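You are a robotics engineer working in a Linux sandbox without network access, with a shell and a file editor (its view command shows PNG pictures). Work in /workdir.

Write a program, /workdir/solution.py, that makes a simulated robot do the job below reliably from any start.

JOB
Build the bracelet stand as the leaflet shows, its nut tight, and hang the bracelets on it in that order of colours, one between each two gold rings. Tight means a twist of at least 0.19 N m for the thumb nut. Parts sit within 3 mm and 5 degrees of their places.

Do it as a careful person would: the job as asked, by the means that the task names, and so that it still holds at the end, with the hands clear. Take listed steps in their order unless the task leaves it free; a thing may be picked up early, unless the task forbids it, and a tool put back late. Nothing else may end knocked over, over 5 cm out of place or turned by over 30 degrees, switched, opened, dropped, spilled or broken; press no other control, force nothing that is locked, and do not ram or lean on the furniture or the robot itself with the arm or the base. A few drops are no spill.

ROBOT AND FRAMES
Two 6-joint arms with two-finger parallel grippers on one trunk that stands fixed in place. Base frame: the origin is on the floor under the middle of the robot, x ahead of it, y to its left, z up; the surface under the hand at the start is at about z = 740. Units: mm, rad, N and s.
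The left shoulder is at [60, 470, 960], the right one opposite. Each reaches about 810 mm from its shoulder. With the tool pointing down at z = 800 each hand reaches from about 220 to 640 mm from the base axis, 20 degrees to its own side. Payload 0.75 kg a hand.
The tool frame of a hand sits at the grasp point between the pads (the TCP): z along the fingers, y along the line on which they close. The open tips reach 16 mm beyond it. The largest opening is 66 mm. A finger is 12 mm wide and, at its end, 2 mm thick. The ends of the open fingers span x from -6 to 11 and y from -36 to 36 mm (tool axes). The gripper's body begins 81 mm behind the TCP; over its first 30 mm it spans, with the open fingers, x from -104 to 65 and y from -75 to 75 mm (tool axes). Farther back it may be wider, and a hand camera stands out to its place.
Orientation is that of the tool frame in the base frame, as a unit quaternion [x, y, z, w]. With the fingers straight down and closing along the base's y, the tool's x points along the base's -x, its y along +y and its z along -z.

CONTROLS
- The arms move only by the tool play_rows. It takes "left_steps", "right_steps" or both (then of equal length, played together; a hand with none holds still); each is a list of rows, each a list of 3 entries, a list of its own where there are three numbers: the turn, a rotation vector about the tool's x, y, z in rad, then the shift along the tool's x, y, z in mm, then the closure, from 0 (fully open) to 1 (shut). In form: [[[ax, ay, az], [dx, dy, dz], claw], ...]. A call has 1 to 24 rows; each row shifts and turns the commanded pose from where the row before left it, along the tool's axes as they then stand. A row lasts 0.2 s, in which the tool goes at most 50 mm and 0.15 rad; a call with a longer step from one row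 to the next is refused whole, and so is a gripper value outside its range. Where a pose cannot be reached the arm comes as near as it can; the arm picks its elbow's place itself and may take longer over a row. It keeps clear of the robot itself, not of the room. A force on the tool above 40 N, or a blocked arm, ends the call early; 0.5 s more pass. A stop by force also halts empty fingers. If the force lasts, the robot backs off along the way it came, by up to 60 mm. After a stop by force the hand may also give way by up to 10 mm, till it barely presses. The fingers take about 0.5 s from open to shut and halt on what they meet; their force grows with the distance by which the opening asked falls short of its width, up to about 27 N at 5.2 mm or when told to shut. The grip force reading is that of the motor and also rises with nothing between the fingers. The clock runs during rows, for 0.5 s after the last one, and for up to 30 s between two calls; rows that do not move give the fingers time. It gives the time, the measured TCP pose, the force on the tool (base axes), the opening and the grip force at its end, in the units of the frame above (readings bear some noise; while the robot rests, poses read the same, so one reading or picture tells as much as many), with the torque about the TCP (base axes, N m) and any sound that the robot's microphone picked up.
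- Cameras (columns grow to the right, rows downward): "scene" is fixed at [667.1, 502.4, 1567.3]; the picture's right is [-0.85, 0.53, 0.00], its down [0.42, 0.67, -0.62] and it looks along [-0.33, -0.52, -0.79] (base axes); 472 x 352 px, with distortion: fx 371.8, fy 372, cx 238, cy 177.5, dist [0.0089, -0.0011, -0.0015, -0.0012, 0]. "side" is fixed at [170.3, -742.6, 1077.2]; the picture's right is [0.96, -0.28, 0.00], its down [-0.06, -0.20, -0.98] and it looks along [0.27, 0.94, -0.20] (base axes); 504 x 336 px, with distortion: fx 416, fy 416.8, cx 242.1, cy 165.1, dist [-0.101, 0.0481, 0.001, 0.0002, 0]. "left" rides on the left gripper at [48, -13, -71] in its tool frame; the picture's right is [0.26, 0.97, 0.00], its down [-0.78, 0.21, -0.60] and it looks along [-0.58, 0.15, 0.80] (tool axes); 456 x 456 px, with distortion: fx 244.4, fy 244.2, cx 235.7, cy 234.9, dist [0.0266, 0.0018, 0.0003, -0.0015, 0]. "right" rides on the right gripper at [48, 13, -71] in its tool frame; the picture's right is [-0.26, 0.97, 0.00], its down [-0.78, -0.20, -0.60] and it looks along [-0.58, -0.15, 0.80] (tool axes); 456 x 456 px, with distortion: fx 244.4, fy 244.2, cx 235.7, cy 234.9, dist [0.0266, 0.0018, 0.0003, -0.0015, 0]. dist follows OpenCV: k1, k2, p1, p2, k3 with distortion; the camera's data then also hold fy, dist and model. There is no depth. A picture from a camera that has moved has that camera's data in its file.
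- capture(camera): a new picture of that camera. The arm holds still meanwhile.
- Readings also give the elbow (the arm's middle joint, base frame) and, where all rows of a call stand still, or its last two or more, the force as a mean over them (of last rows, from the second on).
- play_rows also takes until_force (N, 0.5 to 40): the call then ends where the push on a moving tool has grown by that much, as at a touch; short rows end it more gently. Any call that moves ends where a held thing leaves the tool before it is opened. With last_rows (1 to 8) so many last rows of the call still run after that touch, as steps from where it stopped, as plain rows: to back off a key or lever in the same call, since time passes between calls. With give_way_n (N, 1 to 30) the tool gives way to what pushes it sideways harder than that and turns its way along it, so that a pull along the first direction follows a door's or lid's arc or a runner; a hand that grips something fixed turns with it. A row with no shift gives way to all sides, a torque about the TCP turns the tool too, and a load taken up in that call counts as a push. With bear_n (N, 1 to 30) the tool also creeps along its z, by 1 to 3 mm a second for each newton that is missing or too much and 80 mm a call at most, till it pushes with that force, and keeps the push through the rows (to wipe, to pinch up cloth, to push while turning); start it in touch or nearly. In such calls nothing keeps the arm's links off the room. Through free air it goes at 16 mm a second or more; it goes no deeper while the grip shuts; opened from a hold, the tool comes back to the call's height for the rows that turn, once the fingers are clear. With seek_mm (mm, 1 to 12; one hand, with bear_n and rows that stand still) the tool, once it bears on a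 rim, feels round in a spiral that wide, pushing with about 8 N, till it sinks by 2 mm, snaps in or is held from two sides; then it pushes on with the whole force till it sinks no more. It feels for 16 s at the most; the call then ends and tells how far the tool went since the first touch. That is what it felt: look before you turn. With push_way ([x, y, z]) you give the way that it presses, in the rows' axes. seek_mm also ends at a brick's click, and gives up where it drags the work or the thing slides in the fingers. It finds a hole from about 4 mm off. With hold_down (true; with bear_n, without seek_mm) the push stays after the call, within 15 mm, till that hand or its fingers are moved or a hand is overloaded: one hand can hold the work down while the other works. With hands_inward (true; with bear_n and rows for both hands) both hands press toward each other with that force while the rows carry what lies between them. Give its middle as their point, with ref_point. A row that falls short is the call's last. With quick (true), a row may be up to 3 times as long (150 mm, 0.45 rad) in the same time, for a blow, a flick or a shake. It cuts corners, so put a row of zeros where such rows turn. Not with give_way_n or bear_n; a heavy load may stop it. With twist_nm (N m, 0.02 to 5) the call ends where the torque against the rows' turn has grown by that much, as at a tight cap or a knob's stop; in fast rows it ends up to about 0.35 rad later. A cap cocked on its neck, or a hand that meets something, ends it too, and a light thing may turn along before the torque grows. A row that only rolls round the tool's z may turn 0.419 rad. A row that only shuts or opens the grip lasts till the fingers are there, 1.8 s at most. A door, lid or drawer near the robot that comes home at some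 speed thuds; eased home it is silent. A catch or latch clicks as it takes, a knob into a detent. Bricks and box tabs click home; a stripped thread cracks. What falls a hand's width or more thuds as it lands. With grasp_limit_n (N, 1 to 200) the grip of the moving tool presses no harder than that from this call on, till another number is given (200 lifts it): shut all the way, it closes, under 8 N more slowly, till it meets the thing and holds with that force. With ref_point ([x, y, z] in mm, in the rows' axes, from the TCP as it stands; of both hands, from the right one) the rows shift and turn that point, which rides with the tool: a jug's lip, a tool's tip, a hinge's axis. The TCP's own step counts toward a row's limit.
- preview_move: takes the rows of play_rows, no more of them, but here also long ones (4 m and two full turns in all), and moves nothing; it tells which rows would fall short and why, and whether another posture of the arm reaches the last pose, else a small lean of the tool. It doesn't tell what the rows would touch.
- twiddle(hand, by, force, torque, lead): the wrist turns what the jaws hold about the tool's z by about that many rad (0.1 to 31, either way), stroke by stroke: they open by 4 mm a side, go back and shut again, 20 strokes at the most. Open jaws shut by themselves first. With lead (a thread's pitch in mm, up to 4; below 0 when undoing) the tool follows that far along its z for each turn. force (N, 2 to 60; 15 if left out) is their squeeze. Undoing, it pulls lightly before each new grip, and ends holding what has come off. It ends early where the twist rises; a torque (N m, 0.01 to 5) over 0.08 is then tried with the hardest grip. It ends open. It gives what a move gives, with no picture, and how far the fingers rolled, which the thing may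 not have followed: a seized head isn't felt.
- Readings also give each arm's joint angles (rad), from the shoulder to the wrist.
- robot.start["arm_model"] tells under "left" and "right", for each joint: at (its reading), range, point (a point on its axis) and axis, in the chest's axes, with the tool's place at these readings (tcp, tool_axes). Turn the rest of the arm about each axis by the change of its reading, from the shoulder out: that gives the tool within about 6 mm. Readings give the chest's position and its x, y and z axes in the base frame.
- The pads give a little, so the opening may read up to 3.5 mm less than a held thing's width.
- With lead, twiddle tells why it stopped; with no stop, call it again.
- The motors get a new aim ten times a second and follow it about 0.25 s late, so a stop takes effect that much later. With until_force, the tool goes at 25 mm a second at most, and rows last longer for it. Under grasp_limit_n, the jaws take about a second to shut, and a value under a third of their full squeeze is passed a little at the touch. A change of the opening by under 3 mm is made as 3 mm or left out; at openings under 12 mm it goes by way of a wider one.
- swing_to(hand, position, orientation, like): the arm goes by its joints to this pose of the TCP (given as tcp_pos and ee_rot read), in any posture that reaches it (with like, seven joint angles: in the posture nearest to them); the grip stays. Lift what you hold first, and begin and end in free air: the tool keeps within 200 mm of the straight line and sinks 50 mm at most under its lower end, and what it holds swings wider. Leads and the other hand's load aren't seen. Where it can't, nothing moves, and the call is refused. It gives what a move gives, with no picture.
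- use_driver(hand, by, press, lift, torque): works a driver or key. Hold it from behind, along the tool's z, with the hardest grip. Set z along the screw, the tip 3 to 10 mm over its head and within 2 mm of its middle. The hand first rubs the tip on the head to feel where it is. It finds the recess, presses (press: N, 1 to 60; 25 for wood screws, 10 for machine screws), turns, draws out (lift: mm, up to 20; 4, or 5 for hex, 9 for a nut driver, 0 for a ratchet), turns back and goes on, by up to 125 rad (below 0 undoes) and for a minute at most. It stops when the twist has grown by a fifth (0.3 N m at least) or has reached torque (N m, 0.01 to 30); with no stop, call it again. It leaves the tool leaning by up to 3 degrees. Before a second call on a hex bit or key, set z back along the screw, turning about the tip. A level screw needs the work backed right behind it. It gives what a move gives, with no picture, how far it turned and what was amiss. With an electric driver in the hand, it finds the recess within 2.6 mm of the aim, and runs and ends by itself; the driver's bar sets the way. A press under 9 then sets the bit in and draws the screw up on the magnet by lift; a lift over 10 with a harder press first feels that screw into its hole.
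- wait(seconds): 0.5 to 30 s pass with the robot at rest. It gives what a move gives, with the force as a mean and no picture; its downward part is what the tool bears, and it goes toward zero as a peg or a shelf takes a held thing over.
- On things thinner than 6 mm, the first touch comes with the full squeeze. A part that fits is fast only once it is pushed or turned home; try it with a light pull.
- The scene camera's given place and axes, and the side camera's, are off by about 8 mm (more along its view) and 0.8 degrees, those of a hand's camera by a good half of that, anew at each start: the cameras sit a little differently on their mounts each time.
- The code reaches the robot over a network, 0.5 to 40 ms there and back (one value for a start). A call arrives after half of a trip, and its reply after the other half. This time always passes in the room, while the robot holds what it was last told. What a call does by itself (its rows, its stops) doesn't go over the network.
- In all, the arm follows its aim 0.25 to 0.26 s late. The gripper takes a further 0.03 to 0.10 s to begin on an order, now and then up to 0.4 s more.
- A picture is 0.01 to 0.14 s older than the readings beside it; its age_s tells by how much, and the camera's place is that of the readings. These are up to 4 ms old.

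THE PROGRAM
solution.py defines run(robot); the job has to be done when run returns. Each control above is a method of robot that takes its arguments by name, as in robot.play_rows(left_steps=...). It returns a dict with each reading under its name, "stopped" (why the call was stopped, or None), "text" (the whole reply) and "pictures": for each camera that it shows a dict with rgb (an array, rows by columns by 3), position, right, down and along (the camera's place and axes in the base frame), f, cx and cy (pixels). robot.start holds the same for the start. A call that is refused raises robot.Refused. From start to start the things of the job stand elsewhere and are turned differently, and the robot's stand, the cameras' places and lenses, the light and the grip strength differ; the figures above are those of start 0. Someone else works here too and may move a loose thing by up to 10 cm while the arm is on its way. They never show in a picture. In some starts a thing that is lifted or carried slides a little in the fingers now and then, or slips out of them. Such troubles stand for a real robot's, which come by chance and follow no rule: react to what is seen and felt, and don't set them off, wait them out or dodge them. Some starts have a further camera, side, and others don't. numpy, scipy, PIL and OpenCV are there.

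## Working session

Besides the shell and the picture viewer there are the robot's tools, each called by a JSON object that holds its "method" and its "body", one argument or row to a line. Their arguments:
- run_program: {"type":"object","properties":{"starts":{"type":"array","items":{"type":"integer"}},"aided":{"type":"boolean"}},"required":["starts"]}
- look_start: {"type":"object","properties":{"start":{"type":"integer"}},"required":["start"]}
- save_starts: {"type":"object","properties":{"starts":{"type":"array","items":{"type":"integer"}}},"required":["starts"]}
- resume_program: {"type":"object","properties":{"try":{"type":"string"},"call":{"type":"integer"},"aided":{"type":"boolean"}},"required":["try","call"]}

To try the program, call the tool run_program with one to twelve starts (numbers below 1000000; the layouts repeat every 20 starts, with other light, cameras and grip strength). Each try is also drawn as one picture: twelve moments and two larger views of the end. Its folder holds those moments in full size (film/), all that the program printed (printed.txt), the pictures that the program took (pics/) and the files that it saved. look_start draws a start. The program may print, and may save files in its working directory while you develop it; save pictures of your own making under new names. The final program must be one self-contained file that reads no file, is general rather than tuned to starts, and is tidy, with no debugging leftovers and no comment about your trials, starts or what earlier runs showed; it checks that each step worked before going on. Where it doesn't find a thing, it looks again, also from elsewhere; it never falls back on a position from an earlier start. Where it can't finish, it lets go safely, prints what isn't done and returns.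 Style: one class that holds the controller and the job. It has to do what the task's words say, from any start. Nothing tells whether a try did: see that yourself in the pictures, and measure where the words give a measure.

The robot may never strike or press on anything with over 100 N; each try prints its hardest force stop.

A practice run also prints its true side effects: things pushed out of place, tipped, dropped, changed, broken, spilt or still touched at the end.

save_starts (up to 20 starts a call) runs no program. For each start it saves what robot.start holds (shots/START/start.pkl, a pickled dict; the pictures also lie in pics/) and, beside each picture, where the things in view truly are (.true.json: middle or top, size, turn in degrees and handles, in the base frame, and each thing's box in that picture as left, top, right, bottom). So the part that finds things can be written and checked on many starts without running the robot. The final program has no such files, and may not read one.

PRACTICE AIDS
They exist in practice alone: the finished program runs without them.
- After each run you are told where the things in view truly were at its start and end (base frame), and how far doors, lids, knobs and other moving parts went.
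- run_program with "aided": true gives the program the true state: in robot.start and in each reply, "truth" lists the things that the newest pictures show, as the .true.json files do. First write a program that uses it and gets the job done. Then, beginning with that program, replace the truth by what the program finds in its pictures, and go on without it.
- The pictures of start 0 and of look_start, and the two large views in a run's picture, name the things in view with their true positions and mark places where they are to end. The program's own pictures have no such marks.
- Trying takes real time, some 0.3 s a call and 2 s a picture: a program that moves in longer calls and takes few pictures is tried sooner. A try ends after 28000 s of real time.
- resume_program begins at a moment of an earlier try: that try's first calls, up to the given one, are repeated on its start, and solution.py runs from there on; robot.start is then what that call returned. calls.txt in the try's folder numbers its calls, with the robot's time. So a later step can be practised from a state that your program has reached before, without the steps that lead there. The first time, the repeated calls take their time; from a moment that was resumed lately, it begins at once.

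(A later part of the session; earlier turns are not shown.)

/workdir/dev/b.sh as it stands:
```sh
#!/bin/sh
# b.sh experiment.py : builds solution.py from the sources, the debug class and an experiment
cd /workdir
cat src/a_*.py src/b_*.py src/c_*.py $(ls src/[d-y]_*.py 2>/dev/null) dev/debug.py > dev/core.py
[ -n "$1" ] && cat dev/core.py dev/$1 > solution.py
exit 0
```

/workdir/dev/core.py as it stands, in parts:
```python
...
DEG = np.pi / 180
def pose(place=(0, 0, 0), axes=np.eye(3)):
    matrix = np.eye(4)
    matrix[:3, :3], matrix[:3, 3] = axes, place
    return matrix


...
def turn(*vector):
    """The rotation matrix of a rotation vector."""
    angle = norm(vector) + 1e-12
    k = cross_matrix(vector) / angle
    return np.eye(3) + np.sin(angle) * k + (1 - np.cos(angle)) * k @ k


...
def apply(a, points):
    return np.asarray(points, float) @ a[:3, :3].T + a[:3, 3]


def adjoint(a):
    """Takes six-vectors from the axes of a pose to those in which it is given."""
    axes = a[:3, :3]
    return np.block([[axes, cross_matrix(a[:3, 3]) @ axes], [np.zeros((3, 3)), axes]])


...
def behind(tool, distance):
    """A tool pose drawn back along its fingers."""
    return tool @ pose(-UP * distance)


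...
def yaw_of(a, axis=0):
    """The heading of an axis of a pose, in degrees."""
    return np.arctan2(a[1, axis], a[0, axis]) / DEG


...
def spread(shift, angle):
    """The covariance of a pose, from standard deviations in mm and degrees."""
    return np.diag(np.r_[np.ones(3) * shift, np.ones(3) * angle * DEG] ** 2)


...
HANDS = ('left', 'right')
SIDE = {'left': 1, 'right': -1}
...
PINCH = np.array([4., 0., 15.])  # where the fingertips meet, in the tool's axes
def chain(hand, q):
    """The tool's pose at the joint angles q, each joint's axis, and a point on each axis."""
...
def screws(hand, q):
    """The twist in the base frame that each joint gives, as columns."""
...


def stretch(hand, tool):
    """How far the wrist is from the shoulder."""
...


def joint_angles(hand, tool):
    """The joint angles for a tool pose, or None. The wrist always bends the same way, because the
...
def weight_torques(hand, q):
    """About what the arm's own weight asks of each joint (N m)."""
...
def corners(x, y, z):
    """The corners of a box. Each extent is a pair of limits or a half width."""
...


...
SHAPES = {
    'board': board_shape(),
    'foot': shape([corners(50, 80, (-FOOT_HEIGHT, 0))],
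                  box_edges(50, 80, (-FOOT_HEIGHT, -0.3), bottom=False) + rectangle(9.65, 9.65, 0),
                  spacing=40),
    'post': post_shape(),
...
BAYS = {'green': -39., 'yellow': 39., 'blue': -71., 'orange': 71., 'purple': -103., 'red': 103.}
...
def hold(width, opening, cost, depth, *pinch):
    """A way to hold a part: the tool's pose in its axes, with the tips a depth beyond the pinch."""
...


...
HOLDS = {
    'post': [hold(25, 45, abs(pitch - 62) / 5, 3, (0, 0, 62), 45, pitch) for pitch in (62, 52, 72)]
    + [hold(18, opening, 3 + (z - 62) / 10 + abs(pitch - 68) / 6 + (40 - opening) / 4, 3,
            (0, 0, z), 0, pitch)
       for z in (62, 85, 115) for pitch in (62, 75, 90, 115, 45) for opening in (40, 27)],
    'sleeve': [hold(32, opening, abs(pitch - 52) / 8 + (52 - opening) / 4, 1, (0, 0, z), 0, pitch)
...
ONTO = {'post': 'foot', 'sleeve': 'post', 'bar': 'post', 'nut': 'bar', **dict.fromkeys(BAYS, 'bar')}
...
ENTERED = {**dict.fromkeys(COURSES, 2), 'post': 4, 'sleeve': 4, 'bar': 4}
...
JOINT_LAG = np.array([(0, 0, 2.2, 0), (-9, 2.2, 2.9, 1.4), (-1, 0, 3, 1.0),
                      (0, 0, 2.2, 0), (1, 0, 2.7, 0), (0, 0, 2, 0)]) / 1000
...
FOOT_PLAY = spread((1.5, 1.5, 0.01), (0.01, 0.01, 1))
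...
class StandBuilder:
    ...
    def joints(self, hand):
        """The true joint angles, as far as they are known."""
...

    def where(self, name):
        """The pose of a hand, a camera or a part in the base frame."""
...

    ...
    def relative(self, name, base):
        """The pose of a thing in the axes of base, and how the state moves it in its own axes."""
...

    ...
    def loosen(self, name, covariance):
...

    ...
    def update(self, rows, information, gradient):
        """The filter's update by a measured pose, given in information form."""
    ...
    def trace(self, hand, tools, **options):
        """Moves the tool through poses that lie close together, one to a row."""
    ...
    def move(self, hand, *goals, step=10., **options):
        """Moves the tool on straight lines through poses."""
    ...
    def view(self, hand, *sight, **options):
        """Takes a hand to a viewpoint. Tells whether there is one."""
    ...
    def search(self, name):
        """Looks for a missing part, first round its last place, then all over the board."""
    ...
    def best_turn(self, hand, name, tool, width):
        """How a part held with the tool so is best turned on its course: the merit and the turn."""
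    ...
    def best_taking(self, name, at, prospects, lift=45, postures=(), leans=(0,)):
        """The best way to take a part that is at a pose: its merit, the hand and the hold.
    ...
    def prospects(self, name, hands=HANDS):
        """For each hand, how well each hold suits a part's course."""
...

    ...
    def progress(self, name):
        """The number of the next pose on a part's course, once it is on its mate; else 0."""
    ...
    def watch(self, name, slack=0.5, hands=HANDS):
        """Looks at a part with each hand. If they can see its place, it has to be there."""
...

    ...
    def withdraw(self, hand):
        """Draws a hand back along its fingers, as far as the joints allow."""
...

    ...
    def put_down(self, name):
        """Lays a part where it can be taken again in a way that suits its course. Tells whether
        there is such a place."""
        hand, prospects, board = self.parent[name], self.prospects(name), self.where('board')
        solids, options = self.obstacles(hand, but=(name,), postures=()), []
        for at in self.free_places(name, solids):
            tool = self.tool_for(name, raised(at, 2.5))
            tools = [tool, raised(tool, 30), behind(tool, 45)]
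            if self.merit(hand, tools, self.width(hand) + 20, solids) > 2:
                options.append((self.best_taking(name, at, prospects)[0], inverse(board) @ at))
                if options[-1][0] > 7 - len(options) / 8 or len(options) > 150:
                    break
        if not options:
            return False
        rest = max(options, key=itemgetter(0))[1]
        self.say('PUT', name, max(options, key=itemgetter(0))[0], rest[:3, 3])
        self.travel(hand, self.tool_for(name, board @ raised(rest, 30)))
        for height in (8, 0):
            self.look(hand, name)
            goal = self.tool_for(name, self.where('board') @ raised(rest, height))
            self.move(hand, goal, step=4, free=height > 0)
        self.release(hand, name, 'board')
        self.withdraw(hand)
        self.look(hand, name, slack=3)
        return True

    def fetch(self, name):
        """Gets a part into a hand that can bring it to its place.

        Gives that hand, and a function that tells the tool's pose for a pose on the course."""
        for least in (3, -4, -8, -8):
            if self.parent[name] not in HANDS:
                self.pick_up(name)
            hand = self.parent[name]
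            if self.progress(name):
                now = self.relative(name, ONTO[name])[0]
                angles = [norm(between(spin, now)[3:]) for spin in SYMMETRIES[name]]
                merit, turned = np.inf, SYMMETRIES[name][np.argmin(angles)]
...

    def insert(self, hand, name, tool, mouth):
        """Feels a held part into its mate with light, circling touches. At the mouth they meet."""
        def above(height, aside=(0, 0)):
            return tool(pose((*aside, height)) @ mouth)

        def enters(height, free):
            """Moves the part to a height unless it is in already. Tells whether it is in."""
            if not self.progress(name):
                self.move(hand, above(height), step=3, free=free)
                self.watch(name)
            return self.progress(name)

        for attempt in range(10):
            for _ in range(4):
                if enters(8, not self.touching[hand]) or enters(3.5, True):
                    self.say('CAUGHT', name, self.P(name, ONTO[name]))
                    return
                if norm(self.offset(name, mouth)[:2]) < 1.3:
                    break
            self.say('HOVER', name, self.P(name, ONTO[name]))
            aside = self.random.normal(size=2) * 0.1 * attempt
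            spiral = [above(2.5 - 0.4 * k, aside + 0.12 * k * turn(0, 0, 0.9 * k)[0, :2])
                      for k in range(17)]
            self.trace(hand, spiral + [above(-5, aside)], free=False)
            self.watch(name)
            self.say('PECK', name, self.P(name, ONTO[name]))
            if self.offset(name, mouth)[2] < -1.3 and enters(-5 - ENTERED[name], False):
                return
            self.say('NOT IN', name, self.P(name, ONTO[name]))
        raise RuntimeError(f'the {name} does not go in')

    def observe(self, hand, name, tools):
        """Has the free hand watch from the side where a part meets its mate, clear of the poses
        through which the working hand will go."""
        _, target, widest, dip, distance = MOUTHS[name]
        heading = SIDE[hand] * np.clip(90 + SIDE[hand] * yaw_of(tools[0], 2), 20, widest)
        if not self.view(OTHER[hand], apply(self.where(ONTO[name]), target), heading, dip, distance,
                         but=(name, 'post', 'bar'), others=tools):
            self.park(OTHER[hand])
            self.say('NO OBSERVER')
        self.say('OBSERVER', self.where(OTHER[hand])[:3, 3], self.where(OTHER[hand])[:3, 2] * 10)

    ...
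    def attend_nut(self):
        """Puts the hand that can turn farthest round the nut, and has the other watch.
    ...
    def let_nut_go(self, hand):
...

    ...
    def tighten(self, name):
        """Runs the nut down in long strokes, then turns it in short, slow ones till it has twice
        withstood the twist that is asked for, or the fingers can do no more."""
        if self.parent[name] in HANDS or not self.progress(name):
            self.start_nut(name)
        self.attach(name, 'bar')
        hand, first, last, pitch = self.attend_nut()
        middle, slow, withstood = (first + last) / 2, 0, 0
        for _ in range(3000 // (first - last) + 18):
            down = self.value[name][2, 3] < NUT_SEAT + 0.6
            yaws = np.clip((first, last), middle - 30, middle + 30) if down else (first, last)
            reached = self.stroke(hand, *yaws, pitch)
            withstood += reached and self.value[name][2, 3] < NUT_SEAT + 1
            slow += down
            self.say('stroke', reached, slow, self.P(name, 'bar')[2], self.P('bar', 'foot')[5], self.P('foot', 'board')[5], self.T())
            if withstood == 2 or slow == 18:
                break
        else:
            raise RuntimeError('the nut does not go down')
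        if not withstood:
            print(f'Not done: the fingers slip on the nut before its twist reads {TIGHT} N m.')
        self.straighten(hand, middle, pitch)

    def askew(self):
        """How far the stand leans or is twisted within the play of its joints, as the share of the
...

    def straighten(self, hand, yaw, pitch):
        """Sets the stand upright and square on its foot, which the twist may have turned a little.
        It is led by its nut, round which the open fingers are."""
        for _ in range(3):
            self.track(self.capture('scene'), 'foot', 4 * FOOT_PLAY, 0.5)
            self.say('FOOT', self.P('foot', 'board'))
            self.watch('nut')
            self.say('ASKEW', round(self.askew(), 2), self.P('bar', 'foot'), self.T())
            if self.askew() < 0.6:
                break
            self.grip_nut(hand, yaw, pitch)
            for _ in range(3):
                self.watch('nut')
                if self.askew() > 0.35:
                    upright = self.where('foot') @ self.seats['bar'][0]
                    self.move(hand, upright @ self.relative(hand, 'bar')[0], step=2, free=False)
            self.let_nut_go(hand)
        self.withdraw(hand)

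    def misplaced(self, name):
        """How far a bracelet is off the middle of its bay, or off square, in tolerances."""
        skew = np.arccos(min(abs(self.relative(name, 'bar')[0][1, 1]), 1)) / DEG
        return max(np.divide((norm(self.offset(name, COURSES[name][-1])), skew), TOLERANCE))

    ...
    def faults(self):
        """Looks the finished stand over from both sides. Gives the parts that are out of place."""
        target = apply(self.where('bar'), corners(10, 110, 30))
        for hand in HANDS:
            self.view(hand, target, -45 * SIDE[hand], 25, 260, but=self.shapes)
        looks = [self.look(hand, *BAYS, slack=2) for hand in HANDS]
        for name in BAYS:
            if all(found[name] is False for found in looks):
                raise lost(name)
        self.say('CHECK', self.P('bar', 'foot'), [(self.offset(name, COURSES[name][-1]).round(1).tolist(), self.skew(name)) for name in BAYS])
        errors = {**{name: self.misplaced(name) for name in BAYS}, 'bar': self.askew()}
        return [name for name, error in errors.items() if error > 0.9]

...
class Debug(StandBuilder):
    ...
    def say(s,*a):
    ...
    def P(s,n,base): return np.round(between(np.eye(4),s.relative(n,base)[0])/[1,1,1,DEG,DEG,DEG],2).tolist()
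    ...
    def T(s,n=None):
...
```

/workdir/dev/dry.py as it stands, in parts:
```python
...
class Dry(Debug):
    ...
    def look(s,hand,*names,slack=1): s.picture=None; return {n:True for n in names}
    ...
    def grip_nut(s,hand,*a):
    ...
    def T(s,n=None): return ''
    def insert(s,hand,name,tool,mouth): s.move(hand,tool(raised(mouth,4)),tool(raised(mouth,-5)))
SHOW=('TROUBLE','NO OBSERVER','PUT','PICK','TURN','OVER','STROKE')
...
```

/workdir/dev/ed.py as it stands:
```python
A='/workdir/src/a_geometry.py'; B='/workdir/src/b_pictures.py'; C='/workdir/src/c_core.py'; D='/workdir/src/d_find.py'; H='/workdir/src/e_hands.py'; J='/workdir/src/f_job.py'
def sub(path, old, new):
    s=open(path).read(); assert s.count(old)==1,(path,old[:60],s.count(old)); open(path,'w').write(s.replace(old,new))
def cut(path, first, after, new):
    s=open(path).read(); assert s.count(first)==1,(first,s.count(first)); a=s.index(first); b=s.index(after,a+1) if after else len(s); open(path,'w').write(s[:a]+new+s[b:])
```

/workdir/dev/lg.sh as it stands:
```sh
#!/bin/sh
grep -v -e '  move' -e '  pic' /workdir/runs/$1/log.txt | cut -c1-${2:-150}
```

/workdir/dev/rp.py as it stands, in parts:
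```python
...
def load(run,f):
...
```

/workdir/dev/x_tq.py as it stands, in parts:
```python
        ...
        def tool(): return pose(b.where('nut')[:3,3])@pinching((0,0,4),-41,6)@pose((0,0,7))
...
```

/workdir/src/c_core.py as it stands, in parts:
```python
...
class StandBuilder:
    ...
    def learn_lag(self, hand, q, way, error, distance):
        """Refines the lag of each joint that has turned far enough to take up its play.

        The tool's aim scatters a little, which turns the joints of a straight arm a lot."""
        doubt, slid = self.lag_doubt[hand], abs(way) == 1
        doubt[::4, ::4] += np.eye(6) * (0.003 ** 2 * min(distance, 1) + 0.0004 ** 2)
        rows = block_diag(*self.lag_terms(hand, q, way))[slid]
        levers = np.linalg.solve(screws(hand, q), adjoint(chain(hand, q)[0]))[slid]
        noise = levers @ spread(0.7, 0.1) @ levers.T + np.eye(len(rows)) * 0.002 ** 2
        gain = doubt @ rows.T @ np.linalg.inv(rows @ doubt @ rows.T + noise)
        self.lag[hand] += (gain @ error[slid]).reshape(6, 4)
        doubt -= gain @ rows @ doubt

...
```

View /workdir/v/a.png

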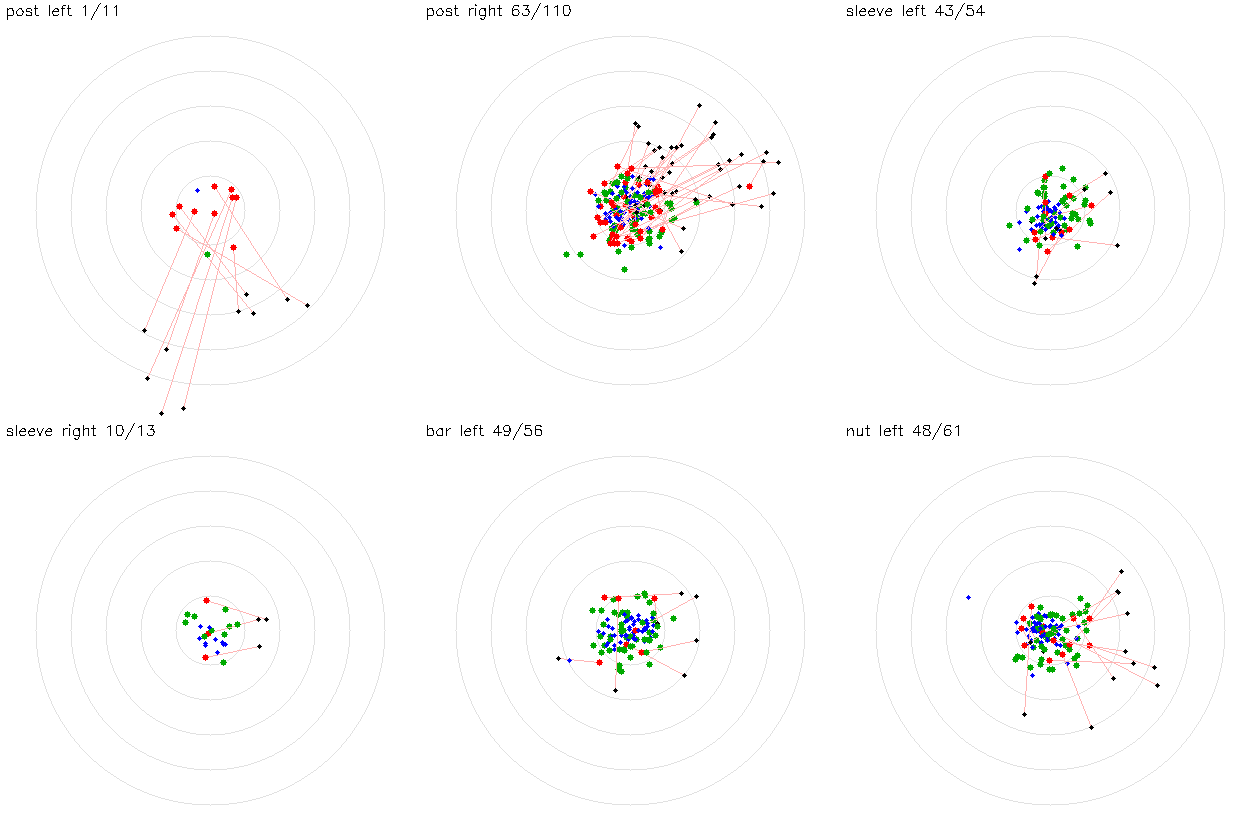

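```bash
cd /workdir && sh dev/lg.sh 064_start96 170 | sed -n 8,62p; python - <<'E'
import sys; sys.path.insert(0,'/workdir/dev')
from core import *
for r,m in (('064_start96','trouble_post1'),('064_start101','trouble_post1')):
    d=pickle.loads(zlib.decompress(open('/workdir/runs/%s/%s.mark'%(r,m),'rb').read())); b=object.__new__(Debug); b.__dict__.update(d)
    h='right'; print(b.joints(h).round(2),stretch(h,b.where(h)),b.where(h)[:3,2])
    for dd in (0,15,25,45): print(dd,stretch(h,behind(b.where(h),dd)),joint_angles(h,behind(b.where(h),dd)))
E
```

```text
[  31.6] NOT FOUND sleeve  [(0.52, [0.23], [92.0, 225.0, 8.0], [0.0, 0.0, 1.0]), (0.49, [0.22], [92.0, 225.0, 8.0], [0.0, 0.0, 1.0])]
[  31.6] FOUND nut [97.88, 224.63, 8.04, -0.01, -0.05, -0.22] [(1.42, [0.57], [92.0, 225.0, 8.0], [0.0, 0.0, 1.0]), (1.41, [0.57], [101.0, 225.0, 8.0], [0.0, 0.0, 1.0])]
[  35.1] NOT FOUND sleeve  [(0.53, [0.23], [204.0, -21.0, -4.0], [0.0, 0.0, 1.0]), (0.52, [0.23], [208.0, -21.0, -4.0], [0.0, 0.0, 1.0])]
[  42.1] FOUND sleeve [-164.58, -1.3, -4.01, 0.23, -0.06, -118.56] [(2.09, [0.66], [-174.0, 3.0, -4.0], [0.0, 0.0, 1.0]), (2.08, [0.66], [-174.0, 3.0, -4.0], [0.0, 0.0, 1
[  42.1] HUES [224. 358. 141.  52. 256.  27.]
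[  42.1] MARK board call 20
[  42.1] PICK post right 6.8 [ 5.6  5.5 -6.2] [103.0, -210.0, 2.0, 0.0, 0.0, 0.0]
[  65.6] TURN post right 9.3 width 24.4
[  78.7] OBSERVER [542.6  99.3 879.3] [ 4.7 -5.1 -7.2]
[  83.5] HOVER post [-0.53, 0.21, 4.75, 0.04, 0.1, 0.06]
[  88.4] PECK post [0.18, -0.08, -1.1, -0.89, 0.56, -0.22]
[  88.4] NOT IN post [0.18, -0.08, -1.1, -0.89, 0.56, -0.22]
[  96.6] HOVER post [-0.38, -0.77, 0.79, -0.03, 0.55, -0.25]
[ 101.5] PECK post [1.88, 0.31, -0.14, 0.14, -0.3, -0.14]
[ 101.5] NOT IN post [1.88, 0.31, -0.14, 0.14, -0.3, -0.14]
[ 113.7] HOVER post [0.04, 1.19, 5.52, 0.29, 0.03, -0.04]
[ 118.6] PECK post [4.23, 1.37, 0.08, 0.37, -0.83, 0.05]
[ 118.6] NOT IN post [4.23, 1.37, 0.08, 0.37, -0.83, 0.05]
[ 123.2] HOVER post [0.31, -0.61, 3.78, -0.14, -0.09, 0.29]
[ 128.1] PECK post [3.19, 1.59, 0.6, 0.63, -0.35, -0.15]
[ 128.1] NOT IN post [3.19, 1.59, 0.6, 0.63, -0.35, -0.15]
[ 140.2] HOVER post [0.84, -0.03, 2.38, -0.12, -0.06, -0.03]
[ 145.0] PECK post [1.46, -1.19, -0.21, -0.71, 0.65, -0.11]
[ 145.0] NOT IN post [1.46, -1.19, -0.21, -0.71, 0.65, -0.11]
[ 149.8] HOVER post [-0.24, 0.51, 3.47, 0.09, 0.01, -0.02]
[ 154.7] PECK post [0.0, 0.21, -4.7, -0.44, 0.68, -0.26]
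[ 157.4] SEAT post [0.08, 0.04, -17.4, -0.62, 0.5, -0.34]
[ 159.3] SEAT post [-0.39, -0.31, -19.77, -0.68, 0.91, -0.2]
[ 160.9] TROUBLE post a place is out of reach ['mount:1972', 'lower:1962', 'withdraw:1778', 'move:1264', 'trace:1250', 'reaching:178']
[ 160.9] MARK trouble_post1 call 132
[ 186.7] MARK post call 138
[ 194.1] FOUND sleeve [-164.03, -3.04, -4.13, 0.06, 0.02, -118.61] [(1.62, [0.52], [-165.0, 0.0, -4.0], [0.0, 0.0, 1.0]), (1.59, [0.51], [-174.0, 0.0, -4.0], [0.0, 0.0, 1
[ 194.1] PICK sleeve left 6.0 [ 6.9 -3.8 -6.2] [-164.03, -3.04, -4.13, 0.06, 0.02, -118.61]
[ 213.9] TURN sleeve left 6.4 width 31.1
[ 231.8] OBSERVER [598.4 -71.  935.5] [ 1.8  9.7 -1.5]
[ 242.2] HOVER sleeve [0.57, -0.56, 148.63, -0.19, 0.27, -90.28]
[ 247.1] PECK sleeve [0.18, -0.53, 141.01, -0.08, -0.27, -89.87]
[ 261.6] SEAT sleeve [0.79, -0.09, 30.5, -0.24, 0.3, -89.38]
[ 263.5] SEAT sleeve [1.09, -0.2, 27.94, -0.25, 0.21, -89.75]
[ 268.2] LEFT sleeve [0.83, -0.35, 27.85, -0.45, -0.59, -90.01]
[ 268.2] MARK sleeve call 201
[ 268.2] PICK bar left 0.2 [ 7.2 -0.1 -7. ] [-105.0, -0.0, 28.0, 0.0, 0.0, 0.0]
[ 297.3] TURN bar left 14.8 width 38.9
[ 311.6] OBSERVER [460.1 -41.8 949.6] [9.4 3.5 0.3]
[ 318.6] HOVER bar [0.66, 0.48, 198.39, -0.04, 0.11, 0.03]
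[ 323.6] PECK bar [0.1, -0.23, 187.42, -0.07, 0.27, 0.07]
[ 330.6] SEAT bar [0.14, -0.49, 156.86, -0.27, -0.03, -0.01]
[ 335.4] LEFT bar [0.1, -0.56, 155.35, -0.09, 0.19, -0.08]
[ 335.4] MARK bar call 247
[ 353.1] NOT FOUND nut  [(1.19, [0.42], [101.0, 225.0, 8.0], [0.0, 0.0, 1.0]), (1.17, [0.41], [110.0, 225.0, 8.0], [0.0, 0.0, 1.0])]
[ 356.7] FOUND nut [99.2, 224.45, 7.96, 0.06, 0.01, 2.52] [(1.29, [0.55], [110.0, 225.0, 8.0], [0.0, 0.0, 1.0]), (1.28, [0.55], [101.0, 225.0, 8.0], [0.0, 0.0, 1.0])]
[ 356.7] PICK nut left -2.3 [ 0.3 -8.3 -5.6] [99.2, 224.45, 7.96, 0.06, 0.01, 2.52]
[ 364.8] TROUBLE nut there is no room to take the nut ['tighten:2075', 'start_nut:1993', 'bring:1932', 'fetch:1868', 'pick_up:1797', 'take:1755']
[ 364.8] MARK trouble_nut1 call 258
[ 390.3] FOUND nut [100.46, 224.69, 8.09, 0.08, -0.05, -5.19] [(1.4, [0.47], [101.0, 225.0, 8.0], [0.0, 0.0, 1.0]), (1.25, [0.43], [92.0, 225.0, 8.0], [0.0, 0.0, 1.0])]
[ 0.7  1.   1.   0.2  0.1 -0.2] 555.3734694406037 [ 0.6  0.6 -0.5]
0 555.3734694406037 [ 0.7  1.   1.   0.2  0.1 -0.2]
15 542.5304794269495 None
25 534.0309680218897 None
45 517.1929835223187 None
[ 0.8  1.   1.   0.2  0.1 -0.3] 557.3635818371179 [ 0.6  0.6 -0.5]
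0 557.3635818371179 [ 0.7  1.   1.   0.2  0.1 -0.3]
15 544.4686276094401 None
25 535.9328650549216 None
45 519.0182411400541 None
```

```bash
cd /workdir && cat > /tmp/t.py <<'E'
import sys; sys.path.insert(0,'/workdir/dev')
from core import *
import core
HOLDS['post'][3:3]=[hold(25, 45, 0, 3, (0, 0, z), 45, pitch) for z,pitch in ((62,44),(75,44),(90,44),(90,38),(110,35))]
for r in ('064_start96','064_start91','057_start86','057_start87'):
    d=pickle.loads(zlib.decompress(open('/workdir/runs/%s/board.mark'%r,'rb').read())); b=object.__new__(Debug); b.__dict__.update(d); b.shapes={n:SHAPES[n] for n in d['names']}
    print(r,b.site[:3,3]); all_=list(HOLDS['post'])
    for w in all_:
        if w.opening==27: continue
        HOLDS['post']=[w]; p=b.prospects('post',['right']); m,h,way=b.best_taking('post',b.where('post'),p)
        if m+w.cost>2:
            t=b.where('post')@way.tool; mm,tu=b.best_turn(h,'post',way.tool,way.width); t2=b.where('foot')@tu@way.tool
            print('  w',w.width,'z %.0f'%apply(w.tool,PINCH)[2],'pitch %.0f'%(np.arccos(-w.tool[2,2])/DEG),'cost %.1f merit %.1f prospect %.1f'%(w.cost,m,p['right'][0]),'yaw %.0f %.0f'%(yaw_of(t,2),yaw_of(t2,2)),np.round(joint_angles(h,t2),2).tolist(),round(stretch(h,t2)))
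    HOLDS['post']=all_
E
python /tmp/t.py; python - <<'E'
import re,glob
from collections import defaultdict
S=defaultdict(list)
for f in sorted(glob.glob('/workdir/runs/*/log.txt')):
    if int(f.split('/')[-2][:3])<34: continue
    t=open(f).read(); m=re.search(r'PICK post (\w+) \S+ \[(.*?)\]',t); w=re.search(r'TURN post \w+ \S+ width (\S+)',t)
    if m and w: S[(tuple(round(float(x)) for x in m[2].split()),round(float(w[1])))].append(t.count('PECK post'))
for k,v in S.items(): print(k,v)
E
```

```text
064_start96 [538.1  27.6 752.5]
  w 25 z 60 pitch 52 cost 2.0 merit 6.8 prospect 8.0 yaw 44 44 [0.74, 1.0, 0.91, 0.1, 0.32, -0.12] 568
  w 25 z 60 pitch 44 cost 0.0 merit 11.0 prospect 9.7 yaw 44 44 [0.74, 1.08, 0.68, 0.05, 0.62, -0.07] 588
  w 25 z 73 pitch 44 cost 0.0 merit 12.7 prospect 11.2 yaw 44 44 [0.74, 1.06, 0.67, 0.05, 0.64, -0.06] 589
  w 25 z 88 pitch 44 cost 0.0 merit 12.9 prospect 11.4 yaw 44 44 [0.74, 1.04, 0.65, 0.04, 0.68, -0.06] 591
064_start91 [435.5  33.6 750.9]
  w 25 z 61 pitch 62 cost 0.0 merit 5.3 prospect 4.7 yaw -45 45 [0.89, 0.77, 1.5, -2.71, 0.23, 2.77] 482
  w 25 z 60 pitch 44 cost 0.0 merit 15.3 prospect 13.9 yaw -45 45 [0.88, 0.79, 1.26, -0.21, 0.34, 0.27] 523
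  w 25 z 73 pitch 44 cost 0.0 merit 15.6 prospect 15.1 yaw -45 45 [0.88, 0.76, 1.25, -0.2, 0.37, 0.25] 524
  w 25 z 88 pitch 44 cost 0.0 merit 15.6 prospect 15.1 yaw -45 45 [0.88, 0.74, 1.24, -0.18, 0.4, 0.23] 526
  w 25 z 88 pitch 38 cost 0.0 merit 15.8 prospect 14.8 yaw 45 45 [0.88, 0.78, 1.11, -0.11, 0.59, 0.16] 544
  w 25 z 108 pitch 35 cost 0.0 merit 15.7 prospect 14.5 yaw 45 45 [0.88, 0.79, 1.0, -0.08, 0.74, 0.14] 557
  w 18 z 61 pitch 62 cost 4.0 merit 11.6 prospect 14.4 yaw 90 90 [0.63, 0.94, 1.14, 1.36, 0.81, -1.84] 539
  w 18 z 61 pitch 75 cost 4.2 merit -1.3 prospect 1.5 yaw 90 90 [0.6, 1.0, 1.2, 1.71, 0.93, -2.16] 532
  w 18 z 60 pitch 45 cost 6.8 merit 8.9 prospect 14.6 yaw 90 90 [0.69, 0.94, 0.95, 0.8, 0.86, -1.3] 563
  w 18 z 84 pitch 62 cost 6.3 merit 9.3 prospect 14.5 yaw 90 90 [0.63, 0.89, 1.15, 1.32, 0.82, -1.78] 539
  w 18 z 84 pitch 75 cost 6.5 merit 4.3 prospect 9.5 yaw 90 90 [0.6, 0.95, 1.21, 1.68, 0.92, -2.12] 530
  w 18 z 83 pitch 45 cost 9.1 merit 6.7 prospect 14.6 yaw -0 90 [0.69, 0.91, 0.94, 0.77, 0.89, -1.26] 565
  w 18 z 114 pitch 62 cost 9.3 merit 6.3 prospect 14.5 yaw -0 90 [0.63, 0.84, 1.14, 1.27, 0.84, -1.7] 540
  w 18 z 114 pitch 75 cost 9.5 merit 5.1 prospect 13.4 yaw 90 -0 [1.14, 0.98, 1.02, -1.5, 1.08, 1.93] 555
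  w 18 z 115 pitch 90 cost 12.0 merit -6.2 prospect 4.8 yaw 90 90 [0.59, 0.99, 1.23, 1.95, 1.1, -2.31] 528
  w 18 z 113 pitch 45 cost 12.1 merit 3.8 prospect 14.6 yaw -0 90 [0.69, 0.87, 0.9, 0.73, 0.94, -1.2] 569
057_start86 [435.   92.5 750.6]
  w 25 z 60 pitch 52 cost 2.0 merit 3.0 prospect 7.5 yaw 46 46 [0.95, 0.92, 1.07, -0.44, 0.28, 0.52] 549
  w 25 z 60 pitch 44 cost 0.0 merit 6.8 prospect 15.1 yaw -45 46 [0.94, 0.97, 0.89, -0.2, 0.53, 0.28] 570
  w 25 z 73 pitch 44 cost 0.0 merit 7.4 prospect 15.1 yaw 46 46 [0.94, 0.95, 0.88, -0.19, 0.56, 0.27] 571
  w 25 z 88 pitch 44 cost 0.0 merit 9.7 prospect 15.1 yaw 46 46 [0.94, 0.94, 0.86, -0.18, 0.59, 0.26] 573
  w 25 z 88 pitch 38 cost 0.0 merit 11.0 prospect 9.5 yaw 46 46 [0.94, 1.03, 0.64, -0.12, 0.83, 0.19] 591
  w 18 z 61 pitch 62 cost 4.0 merit 3.1 prospect 5.6 yaw 91 91 [0.71, 1.11, 0.8, 1.21, 0.81, -1.57] 579
  w 18 z 84 pitch 62 cost 6.3 merit 4.4 prospect 9.3 yaw 91 91 [0.71, 1.07, 0.8, 1.17, 0.82, -1.52] 579
  w 18 z 84 pitch 75 cost 6.5 merit 0.4 prospect 5.5 yaw 91 91 [0.69, 1.09, 0.91, 1.59, 0.85, -1.91] 568
  w 18 z 114 pitch 62 cost 9.3 merit 5.5 prospect 13.4 yaw 1 91 [0.71, 1.02, 0.79, 1.12, 0.85, -1.45] 580
  w 18 z 114 pitch 75 cost 9.5 merit 2.5 prospect 10.6 yaw 91 91 [0.69, 1.03, 0.92, 1.55, 0.85, -1.85] 567
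  w 18 z 115 pitch 90 cost 12.0 merit -9.5 prospect 1.5 yaw 91 91 [0.68, 1.12, 0.94, 1.92, 0.99, -2.16] 565
057_start87 [490.8  87.  752.8]
  w 25 z 60 pitch 52 cost 2.0 merit 7.0 prospect 11.7 yaw 45 45 [0.87, 1.05, 0.8, -0.17, 0.39, 0.2] 579
((0, 9, -5), 17) [1, 1, 2, 1, 1, 5, 1, 2, 1, 1, 1, 2, 6, 2, 3, 5, 1, 2, 2, 1, 3, 1, 1, 2, 1, 1, 1, 1, 1, 1, 3, 1, 1, 4, 1, 1]
((6, 6, -6), 24) [3, 1, 2, 1, 0, 1, 1, 1, 1, 1, 1, 5, 2, 1, 16, 3, 1, 1, 6]
((6, 6, -6), 25) [1]
((9, 0, -5), 17) [2, 1, 2, 1, 1]
```

```bash
cd /workdir && cat > /tmp/e.py <<'E'
exec(open('/workdir/dev/ed.py').read())
sub(A,"""    'post': [hold(25, 45, abs(pitch - 62) / 5, 3, (0, 0, 62), 45, pitch) for pitch in (62, 52, 72)]
""","""    'post': [hold(25, 45, cost, 3, (0, 0, z), 45, pitch)
             for cost, z, pitch in ((0, 62, 62), (2, 62, 52), (2, 62, 72), (5, 75, 47))]
""")
cut(J,"    def insert(","    def observe(",'''    def insert(self, hand, name, tool, mouth):
        """Feels a held part into its mate with light, circling touches. At the mouth they meet.

        As the wrist gives, the part creeps the way the fingers point, so it starts a little short."""
        def above(height, aside=(0, 0)):
            return tool(pose((*aside, height)) @ mouth)

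        def enters(height, free):
            """Moves the part to a height unless it is in already. Tells whether it is in."""
            if not self.progress(name):
                self.move(hand, above(height), step=3, free=free)
                self.watch(name)
            return self.progress(name)

        aside = -0.6 * above(0)[:2, 2]
        for _ in range(10):
            for _ in range(4):
                if enters(8, not self.touching[hand]) or enters(3.5, True):
                    self.say('CAUGHT', name, self.P(name, ONTO[name]))
                    return
                if norm(self.offset(name, mouth)[:2]) < 1.3:
                    break
            self.say('HOVER', name, self.P(name, ONTO[name]), aside)
            spiral = [above(2.5 - 0.4 * k, aside + 0.12 * k * turn(0, 0, 0.9 * k)[0, :2])
                      for k in range(17)]
            self.trace(hand, spiral + [above(-5, aside)], free=False)
            self.watch(name)
            self.say('PECK', name, self.P(name, ONTO[name]))
            offset = self.offset(name, mouth)
            if offset[2] < -2 and enters(-5 - ENTERED[name], False):
                return
            self.say('NOT IN', name, self.P(name, ONTO[name]))
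            aside = np.clip((aside - offset[:2]) / 2, -2, 2) + self.random.normal(size=2) * 0.3
        raise RuntimeError(f'the {name} does not go in')

''')
sub(J,"""        self.straighten(hand, middle, pitch)

    def askew""","""        self.withdraw(hand)
        self.loosen('foot', FOOT_PLAY)
        self.look_over()
        self.say('FOOT', self.P('foot', 'board'), round(self.askew(), 2), self.P('bar', 'foot'), self.T())
        if self.askew() > 0.6:
            self.straighten()

    def look_over(self, *names):
        \"\"\"Looks at the whole stand from both sides. Tells for each what was found.\"\"\"
        target = apply(self.where('bar'), corners(10, 110, 30))
        for hand in HANDS:
            self.view(hand, target, -45 * SIDE[hand], 25, 260, but=self.shapes)
        return [self.look(hand, *names, slack=2) for hand in HANDS]

    def askew""")
cut(J,"    def straighten(","    def misplaced(",'''    def straighten(self):
        """Takes the stand by its nut and sets it upright and square on its foot."""
        hand, first, last, pitch = self.attend_nut()
        for _ in range(3):
            self.watch('nut')
            self.say('ASKEW', round(self.askew(), 2), self.P('bar', 'foot'), self.T())
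            if self.askew() < 0.6:
                break
            self.grip_nut(hand, (first + last) / 2, pitch)
            for _ in range(3):
                self.watch('nut')
                if self.askew() > 0.35:
                    upright = self.where('foot') @ self.seats['bar'][0]
                    self.move(hand, upright @ self.relative(hand, 'bar')[0], step=2, free=False)
            self.let_nut_go(hand)
        self.withdraw(hand)

''')
sub(J,'''        """Looks the finished stand over from both sides. Gives the parts that are out of place."""
        target = apply(self.where('bar'), corners(10, 110, 30))
        for hand in HANDS:
            self.view(hand, target, -45 * SIDE[hand], 25, 260, but=self.shapes)
        looks = [self.look(hand, *BAYS, slack=2) for hand in HANDS]
''','''        """The parts of the finished stand that are out of place."""
        looks = self.look_over(*BAYS)
''')
sub(J,'''                    hand, first, last, pitch = self.attend_nut()
                    self.straighten(hand, (first + last) / 2, pitch)
''','''                    self.straighten()
''')
E
python /tmp/e.py; awk 'length>100' src/*.py | grep -v "self.say\|dbg"; sh dev/lg.sh 064_start41 170 | grep -A8 -B4 "TROUBLE"; sh dev/lg.sh 064_start96 170 | sed -n 63,70p;  sh dev/lg.sh 064_start96 130 | grep "stroke" | tail -12; sh dev/lg.sh 064_start101 130 | grep -A22 "TURN nut"
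```

```text
        As the wrist gives, the part creeps the way the fingers point, so it starts a little short."""
[ 345.3] LEFT bar [0.16, -0.1, 156.14, -0.2, 0.17, -0.32]
[ 345.3] MARK bar call 222
[ 361.6] FOUND nut [96.7, 209.62, 8.1, 0.05, 0.06, -3.78] [(1.59, [0.52], [92.0, 210.0, 8.0], [0.0, 0.0, 1.0]), (1.56, [0.51], [101.0, 210.0, 8.0], [0.0, 0.0, 1.0])]
[ 361.6] PICK nut left 7.1 [ 1.5 -7.3 -6.7] [96.7, 209.62, 8.1, 0.05, 0.06, -3.78]
[ 367.8] TROUBLE nut the nut is not where it should be ['tighten:2075', 'start_nut:1993', 'bring:1932', 'fetch:1868', 'pick_up:1797', 'take:1752', 'watch:1734']
[ 367.8] MARK trouble_nut1 call 231
[ 392.6] FOUND nut [70.81, 116.5, 7.97, 0.06, -0.16, -1.99] [(1.51, [0.55], [74.0, 117.0, 8.0], [0.0, 0.0, 1.0]), (1.51, [0.55], [65.0, 117.0, 8.0], [0.0, 0.0, 1.0])]
[ 399.8] FOUND nut [71.17, 118.64, 7.83, 0.0, -0.01, 0.61] [(1.9, [0.61], [83.0, 117.0, 8.0], [0.0, 0.0, 1.0]), (1.86, [0.6], [65.0, 117.0, 8.0], [0.0, 0.0, 1.0])]
[ 399.8] PICK nut left -29.9 [ 0.1 -6.7 -7.4] [71.17, 118.64, 7.83, 0.0, -0.01, 0.61]
[ 429.4] TURN nut left -inf width 26.2
[ 429.4] PUT nut 8.0815540682415 [-55.6 -18.    8. ]
[ 454.8] NOT FOUND nut  [(1.27, [0.44], [-47.0, -15.0, 8.0], [0.0, 0.0, 1.0]), (1.25, [0.43], [-56.0, -15.0, 8.0], [0.0, 0.0, 1.0])]
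[ 491.2] NOT FOUND nut  [(3.47, [0.6, 0.63, 0.58], [-50.0, -15.0, 8.0], [-0.2, -0.1, 1.0]), (1.32, [0.3, 0.42], [60.0, 0.0, 199.0], [0.0, 0.0, 1.0])]
[ 390.3] PICK nut left 9.0 [ 1.3 -8.2 -5.6] [100.46, 224.69, 8.09, 0.08, -0.05, -5.19]
[ 409.7] TURN nut left 12.3 width 25.5
[ 432.7] OBSERVER [602.1 -89.7 987.9] [ 6.1  7.1 -3.5]
[ 444.2] HOVER nut [-0.04, -0.13, 42.66, 0.0, 0.13, 74.9]
[ 449.1] PECK nut [-0.36, 0.2, 33.82, -0.36, 0.07, 74.34]
[ 459.1] LEFT nut [-0.49, 0.2, 33.64, -0.65, 0.24, 7.56]
[ 459.1] STROKE left 5 -85 56
[ 468.2] OBSERVER [ 535.1 -117.5  989.6] [ 8.1  4.6 -3.6]
[ 795.8] stroke False 0 28.9 -0.4 -0.24 ('true', [-58.0, -92.0, -92.0, -90.0])
[ 814.8] stroke False 0 28.59 -0.66 -0.24 ('true', [-149.0, -92.0, -92.0, -90.0])
[ 828.4] stroke False 1 28.31 -0.08 -0.24 ('true', [124.0, -92.0, -92.0, -90.0])
[ 844.9] stroke False 2 28.21 -0.45 -0.25 ('true', [66.0, -91.0, -92.0, -90.0])
[ 861.4] stroke False 3 27.93 -0.86 -0.25 ('true', [6.0, -92.0, -92.0, -90.0])
[ 878.0] stroke False 4 27.97 -0.92 -0.26 ('true', [-55.0, -92.0, -92.0, -90.0])
[ 892.0] stroke False 5 27.92 -0.8 -0.26 ('true', [-113.0, -93.0, -92.0, -90.0])
[ 907.9] stroke False 6 27.88 0.39 -0.26 ('true', [-179.0, -89.0, -88.0, -90.0])
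[ 922.7] stroke False 7 27.85 0.09 -0.26 ('true', [152.0, -91.0, -91.0, -90.0])
[ 937.7] stroke False 8 27.66 -1.32 -0.27 ('true', [143.0, -93.0, -92.0, -90.0])
[ 947.1] stroke True 9 27.78 -2.5 -0.28 ('true', [137.0, -95.0, -94.0, -92.0])
[ 955.6] stroke True 10 27.73 -2.17 -0.29 ('true', [137.0, -94.0, -94.0, -92.0])
[ 570.0] TURN nut left 4.7 width 25.9
[ 588.2] OBSERVER [553.8 -91.9 990.6] [ 3.2  8.8 -3.6]
[ 596.9] CAUGHT nut [-0.69, 0.2, 33.9, 0.24, -0.15, 75.05]
[ 605.2] LEFT nut [-0.6, -0.08, 33.47, -0.18, -0.9, 6.83]
[ 605.2] STROKE left 10 -85 56
[ 611.1] OBSERVER [512.5 -77.1 967.3] [ 6.   7.8 -1.9]
[ 640.4] stroke False 0 33.09 -0.15 0.29 ('true', [-21.0, -91.0, -1.0, -90.0])
[ 655.6] stroke False 0 32.88 -0.56 0.29 ('true', [-118.0, -91.0, -2.0, -90.0])
[ 672.9] stroke False 0 32.66 -0.47 0.29 ('true', [148.0, -91.0, -1.0, -90.0])
[ 691.8] stroke False 0 32.37 -0.43 0.29 ('true', [58.0, -91.0, -1.0, -90.0])
[ 707.6] stroke False 0 32.09 -0.74 0.29 ('true', [-38.0, -92.0, -2.0, -90.0])
[ 729.6] stroke False 0 31.98 -0.46 0.29 ('true', [-130.0, -92.0, -2.0, -90.0])
[ 748.7] stroke False 0 31.61 -0.5 0.29 ('true', [134.0, -91.0, -1.0, -90.0])
[ 763.8] stroke False 0 31.48 -0.41 0.29 ('true', [40.0, -91.0, -1.0, -90.0])
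[ 784.0] stroke False 0 31.26 -0.27 0.29 ('true', [-51.0, -91.0, -1.0, -90.0])
[ 799.9] stroke False 0 30.94 -0.77 0.29 ('true', [-146.0, -92.0, -2.0, -90.0])
[ 815.5] stroke False 0 30.8 -0.51 0.29 ('true', [123.0, -91.0, -1.0, -90.0])
[ 830.5] stroke False 0 30.57 -0.51 0.29 ('true', [26.0, -91.0, -1.0, -90.0])
[ 847.6] stroke False 0 30.33 -0.54 0.29 ('true', [-68.0, -91.0, -1.0, -90.0])
[ 864.0] stroke False 0 30.19 -0.6 0.29 ('true', [-159.0, -91.0, -1.0, -90.0])
[ 878.5] stroke False 0 29.86 -0.71 0.29 ('true', [105.0, -91.0, -2.0, -90.0])
[ 896.4] stroke False 0 29.56 -0.62 0.29 ('true', [12.0, -91.0, -2.0, -90.0])
[ 917.3] stroke False 0 29.21 -0.55 0.29 ('true', [-84.0, -92.0, -1.0, -90.0])
```

```bash
cd /workdir && cat > /tmp/e.py <<'E'
exec(open('/workdir/dev/ed.py').read())
sub(J,"As the wrist gives, the part creeps the way the fingers point, so it starts a little short.","As the wrist gives, the part creeps the way the fingers point, so it starts a bit short.")
E
python /tmp/e.py; sh dev/lg.sh 064_start41 190 | grep -A14 "PUT nut"; sh dev/lg.sh 064_start92 170 | grep -A12 "TROUBLE"; cat > dev/lagfit.py <<'E'
from core import *
import glob
D=[]
for f in sorted(glob.glob('/workdir/runs/06[4-9]*/lags.pkl')):
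    fh=open(f,'rb'); d=[]
    try:
        while 1: d.append(pickle.load(fh))
    except EOFError: pass
    for h in HANDS:
        seq=[]
        for hand,q,way,e,dist,used in d:
            if hand==h:
                t=weight_torques(h,q); Jt=np.linalg.solve(adjoint(chain(h,q)[0]),screws(h,q))
                seq.append((np.c_[np.ones(6),t,-way,-way*abs(t)],abs(way)==1,e,dist,used,Jt,stretch(h,chain(h,q)[0])))
        D.append(seq)
def ev(sh=.7,an=.1,r=.002,q1=.003,q0=.0004,cart=0):
    out=[]
    for seq in D:
        lag=JOINT_LAG.copy(); P=np.diag([3e-3,5e-4,1e-3,3e-4]*6)**2
        for terms,slid,e,dist,used,Jt,s in seq:
            err=np.where(slid,e+used-(terms*lag).sum(1),e)
            out.append((norm((Jt@err)[:3]),dist,s))
            P[::4,::4]+=np.eye(6)*(q1**2*min(dist,1)+q0**2)
            rows=block_diag(*terms)[slid]; L=np.linalg.inv(Jt)[slid]
            N=L@spread(sh,an)@L.T+np.eye(len(rows))*r**2
            K=P@rows.T@np.linalg.inv(rows@P@rows.T+N); lag+=(K@err[slid]).reshape(6,4); P-=K@rows@P
    o=np.array(out); a=o[:,1]<.15
    return [round(float(np.sqrt((o[m,0]**2).mean())),3) for m in (a,~a,a&(o[:,2]>585))]
print(ev(),'old',ev(0,0,.0022))
for k,vs in dict(sh=(.4,1.1),an=(.05,.25),r=(.001,.003),q1=(.002,.005),q0=(.0002,.0008)).items():
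    for v in vs: print(k,v,ev(**{k:v}))
E
sh dev/b.sh; cd dev && python lagfit.py
```

```text
[ 429.4] PUT nut 8.0815540682415 [-55.6 -18.    8. ]
[ 454.8] NOT FOUND nut  [(1.27, [0.44], [-47.0, -15.0, 8.0], [0.0, 0.0, 1.0]), (1.25, [0.43], [-56.0, -15.0, 8.0], [0.0, 0.0, 1.0])]
[ 491.2] NOT FOUND nut  [(3.47, [0.6, 0.63, 0.58], [-50.0, -15.0, 8.0], [-0.2, -0.1, 1.0]), (1.32, [0.3, 0.42], [60.0, 0.0, 199.0], [0.0, 0.0, 1.0])]
[ 528.0] FOUND nut [-52.57, -15.94, 7.88, 1.62, -2.91, -42.61] [(5.31, [0.51, 0.59, 0.59], [-50.0, -15.0, 8.0], [-0.2, -0.1, 1.0]), (5.29, [0.57, 0.61, 0.59], [-52.0, -16.0, 8.0], [-0.0, -0.
[ 528.0] PICK nut left 8.1 [ 7.6 -1.5 -6.3] [-52.57, -15.94, 7.88, 1.62, -2.91, -42.61]
[ 556.7] TURN nut left 11.0 width 25.6
[ 573.2] OBSERVER [590.8 -53.3 990.7] [ 1.4  9.2 -3.6]
[ 579.2] HOVER nut [0.35, 0.32, 41.16, -0.11, 0.28, -30.07]
[ 584.1] PECK nut [-0.28, 0.03, 33.76, -0.01, -0.48, -30.21]
[ 592.5] LEFT nut [-0.46, 0.4, 33.46, 0.79, -1.68, -99.69]
[ 592.5] STROKE left 10 -85 56
[ 600.5] OBSERVER [516.3 -76.8 969.1] [ 6.   7.8 -1.9]
[ 632.3] stroke False 0 33.27 -0.29 -0.05 ('true', [7.0, -91.0, -91.0, -90.0])
[ 652.5] stroke False 0 33.05 -0.54 -0.05 ('true', [-86.0, -92.0, -92.0, -90.0])
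[ 672.2] stroke False 0 32.83 -0.15 -0.05 ('true', [179.0, -91.0, -91.0, -90.0])
[ 217.4] TROUBLE bar the bar has slipped out of the fingers ['mount:1972', 'lower:1949', 'bring:1932', 'fetch:1868', 'pick_up:1798', 'move:1264', 'trace:1255', 'follow:23
[ 217.4] MARK trouble_bar1 call 136
[ 256.4] FOUND bar [-104.88, 1.79, 28.09, -0.05, -179.67, -1.46] [(7.96, [0.69, 0.69, 0.67], [-105.0, 2.0, 28.0], [-0.0, 0.0, -1.0]), (7.89, [0.68, 0.69, 0.68], [-105.0, 
[ 290.4] FOUND bar [-104.85, 1.76, 28.14, -0.05, 0.96, -179.99] [(7.96, [0.7, 0.65, 0.61], [-105.0, 2.0, 28.0], [0.0, -0.0, 1.0]), (7.95, [0.7, 0.65, 0.61], [-105.0, 2.0,
[ 290.4] PICK bar left 10.7 [ 5.3  0.1 -8.5] [-104.85, 1.76, 28.14, -0.05, 0.96, -179.99]
[ 315.6] TURN bar left 14.0 width 39.0
[ 320.8] FOUND bar [-34.12, 0.0, 12.35, -110.01, 111.49, 33.62] [(3.11, [0.63], [-34.0, -0.0, 12.0], [-0.0, 0.5, -0.9]), (3.1, [0.63], [-34.0, 0.0, 12.0], [-0.0, 0.6, -0.
[ 331.7] OBSERVER [400.3 -11.7 967. ] [9.4 3.4 0.3]
[ 338.6] HOVER bar [0.78, 0.1, 197.5, -0.55, -0.55, -179.87]
[ 343.5] PECK bar [0.64, -0.04, 188.3, 0.2, 0.25, 179.75]
[ 350.6] SEAT bar [0.84, -1.42, 155.69, 0.4, -0.38, -179.99]
[ 356.2] LEFT bar [0.41, -0.38, 155.66, -0.03, -0.1, 179.96]
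[ 356.2] MARK bar call 205
[2.116, 2.614, 3.108] old [2.347, 3.149, 3.587]
sh 0.4 [2.082, 2.701, 3.065]
sh 1.1 [2.232, 2.596, 3.235]
an 0.05 [2.153, 2.659, 3.126]
an 0.25 [2.083, 2.528, 3.099]
r 0.001 [2.131, 2.646, 3.154]
r 0.003 [2.139, 2.603, 3.108]
q1 0.002 [2.182, 2.52, 3.183]
q1 0.005 [2.089, 2.813, 3.098]
q0 0.0002 [2.115, 2.61, 3.101]
q0 0.0008 [2.119, 2.63, 3.13]
```

```bash
cd /workdir && sed -i 's/levers @ spread(0.7, 0.1) @ levers.T/levers @ spread(0.6, 0.25) @ levers.T/' src/c_core.py && rm -rf runs/064*/pics runs/064*/p[0-9]*.pkl && sh dev/b.sh x_full.py && cd v && timeout 500 python ../dev/dry.py 1 7 2>&1 | grep -v "PICK [gybopr][rel]\|TURN [gybopr][rel]" | tail -32; du -sh ../runs
```

```text
     PICK post right 9.0 [ 5.2  5.2 -6.8] [103.0, -210.0, 2.0, 0.0, 0.0, 0.0]
     TURN post right 12.5 width 24
     PICK sleeve right 1.3 [ 7.9 -0.4 -6.2] [-165.0, 7.0, -4.0, 0.0, 0.0, 132.0]
     TURN sleeve right 4.8 width 44
     PICK bar left 3.6 [ 6.4  0.  -7.7] [-105.0, 0.0, 28.0, 0.0, 0.0, 0.0]
     TURN bar left 7.8 width 39
     PICK nut left 4.0 [ 0.  -7.4 -6.7] [96.0, 210.0, 8.0, 0.0, 0.0, -30.0]
     TURN nut left 3.6 width 25
     STROKE left 5 -85 56
     OVER green 12.3 1 [-0.   9.9  1.2]
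     OVER yellow 13.0 1 [-0.  -9.9  1.2]
     OVER blue 13.1 1 [-0.   9.9  1.2]
     OVER orange 13.0 1 [-0.  -9.9  1.2]
     PICK purple right 13.3 [ 8.9  0.  -4.5] [-8.0, -195.0, 40.0, 0.0, 9.0, 0.0]
     TURN purple right 11.9 width 8.6
  rows 2297 cpu 31
start 7 [485.  85. 752.]
     PICK post right 7.0 [ 5.6  5.6 -6.2] [103.0, -210.0, 2.0, 0.0, 0.0, 0.0]
     TURN post right 10.7 width 24
     PICK sleeve left 3.9 [ 4.2  0.  -9.1] [149.0, 226.0, 4.0, -27.41, 27.41, -86.94]
     TURN sleeve left 4.3 width 31
     PICK bar left 9.5 [ 5.3  0.  -8.5] [-105.0, 0.0, 28.0, 0.0, 0.0, 0.0]
     TURN bar left 13.9 width 39
     PICK nut left 12.6 [-1.2 -7.3 -6.7] [93.0, 245.0, 8.0, 0.0, 0.0, 36.0]
     TURN nut left 15.3 width 25
     STROKE left 30 -85 50
     OVER green 12.3 1 [-0.   9.9  1.2]
     OVER blue 13.2 1 [-0.   9.9  1.2]
     OVER orange 11.8 1 [-0.  -9.1  4.2]
     PICK purple right 13.4 [ 8.9  0.  -4.5] [-8.0, -195.0, 40.0, 0.0, 9.0, 0.0]
     TURN purple right 12.0 width 8.6
  rows 2195 cpu 34
874M	../runs
```

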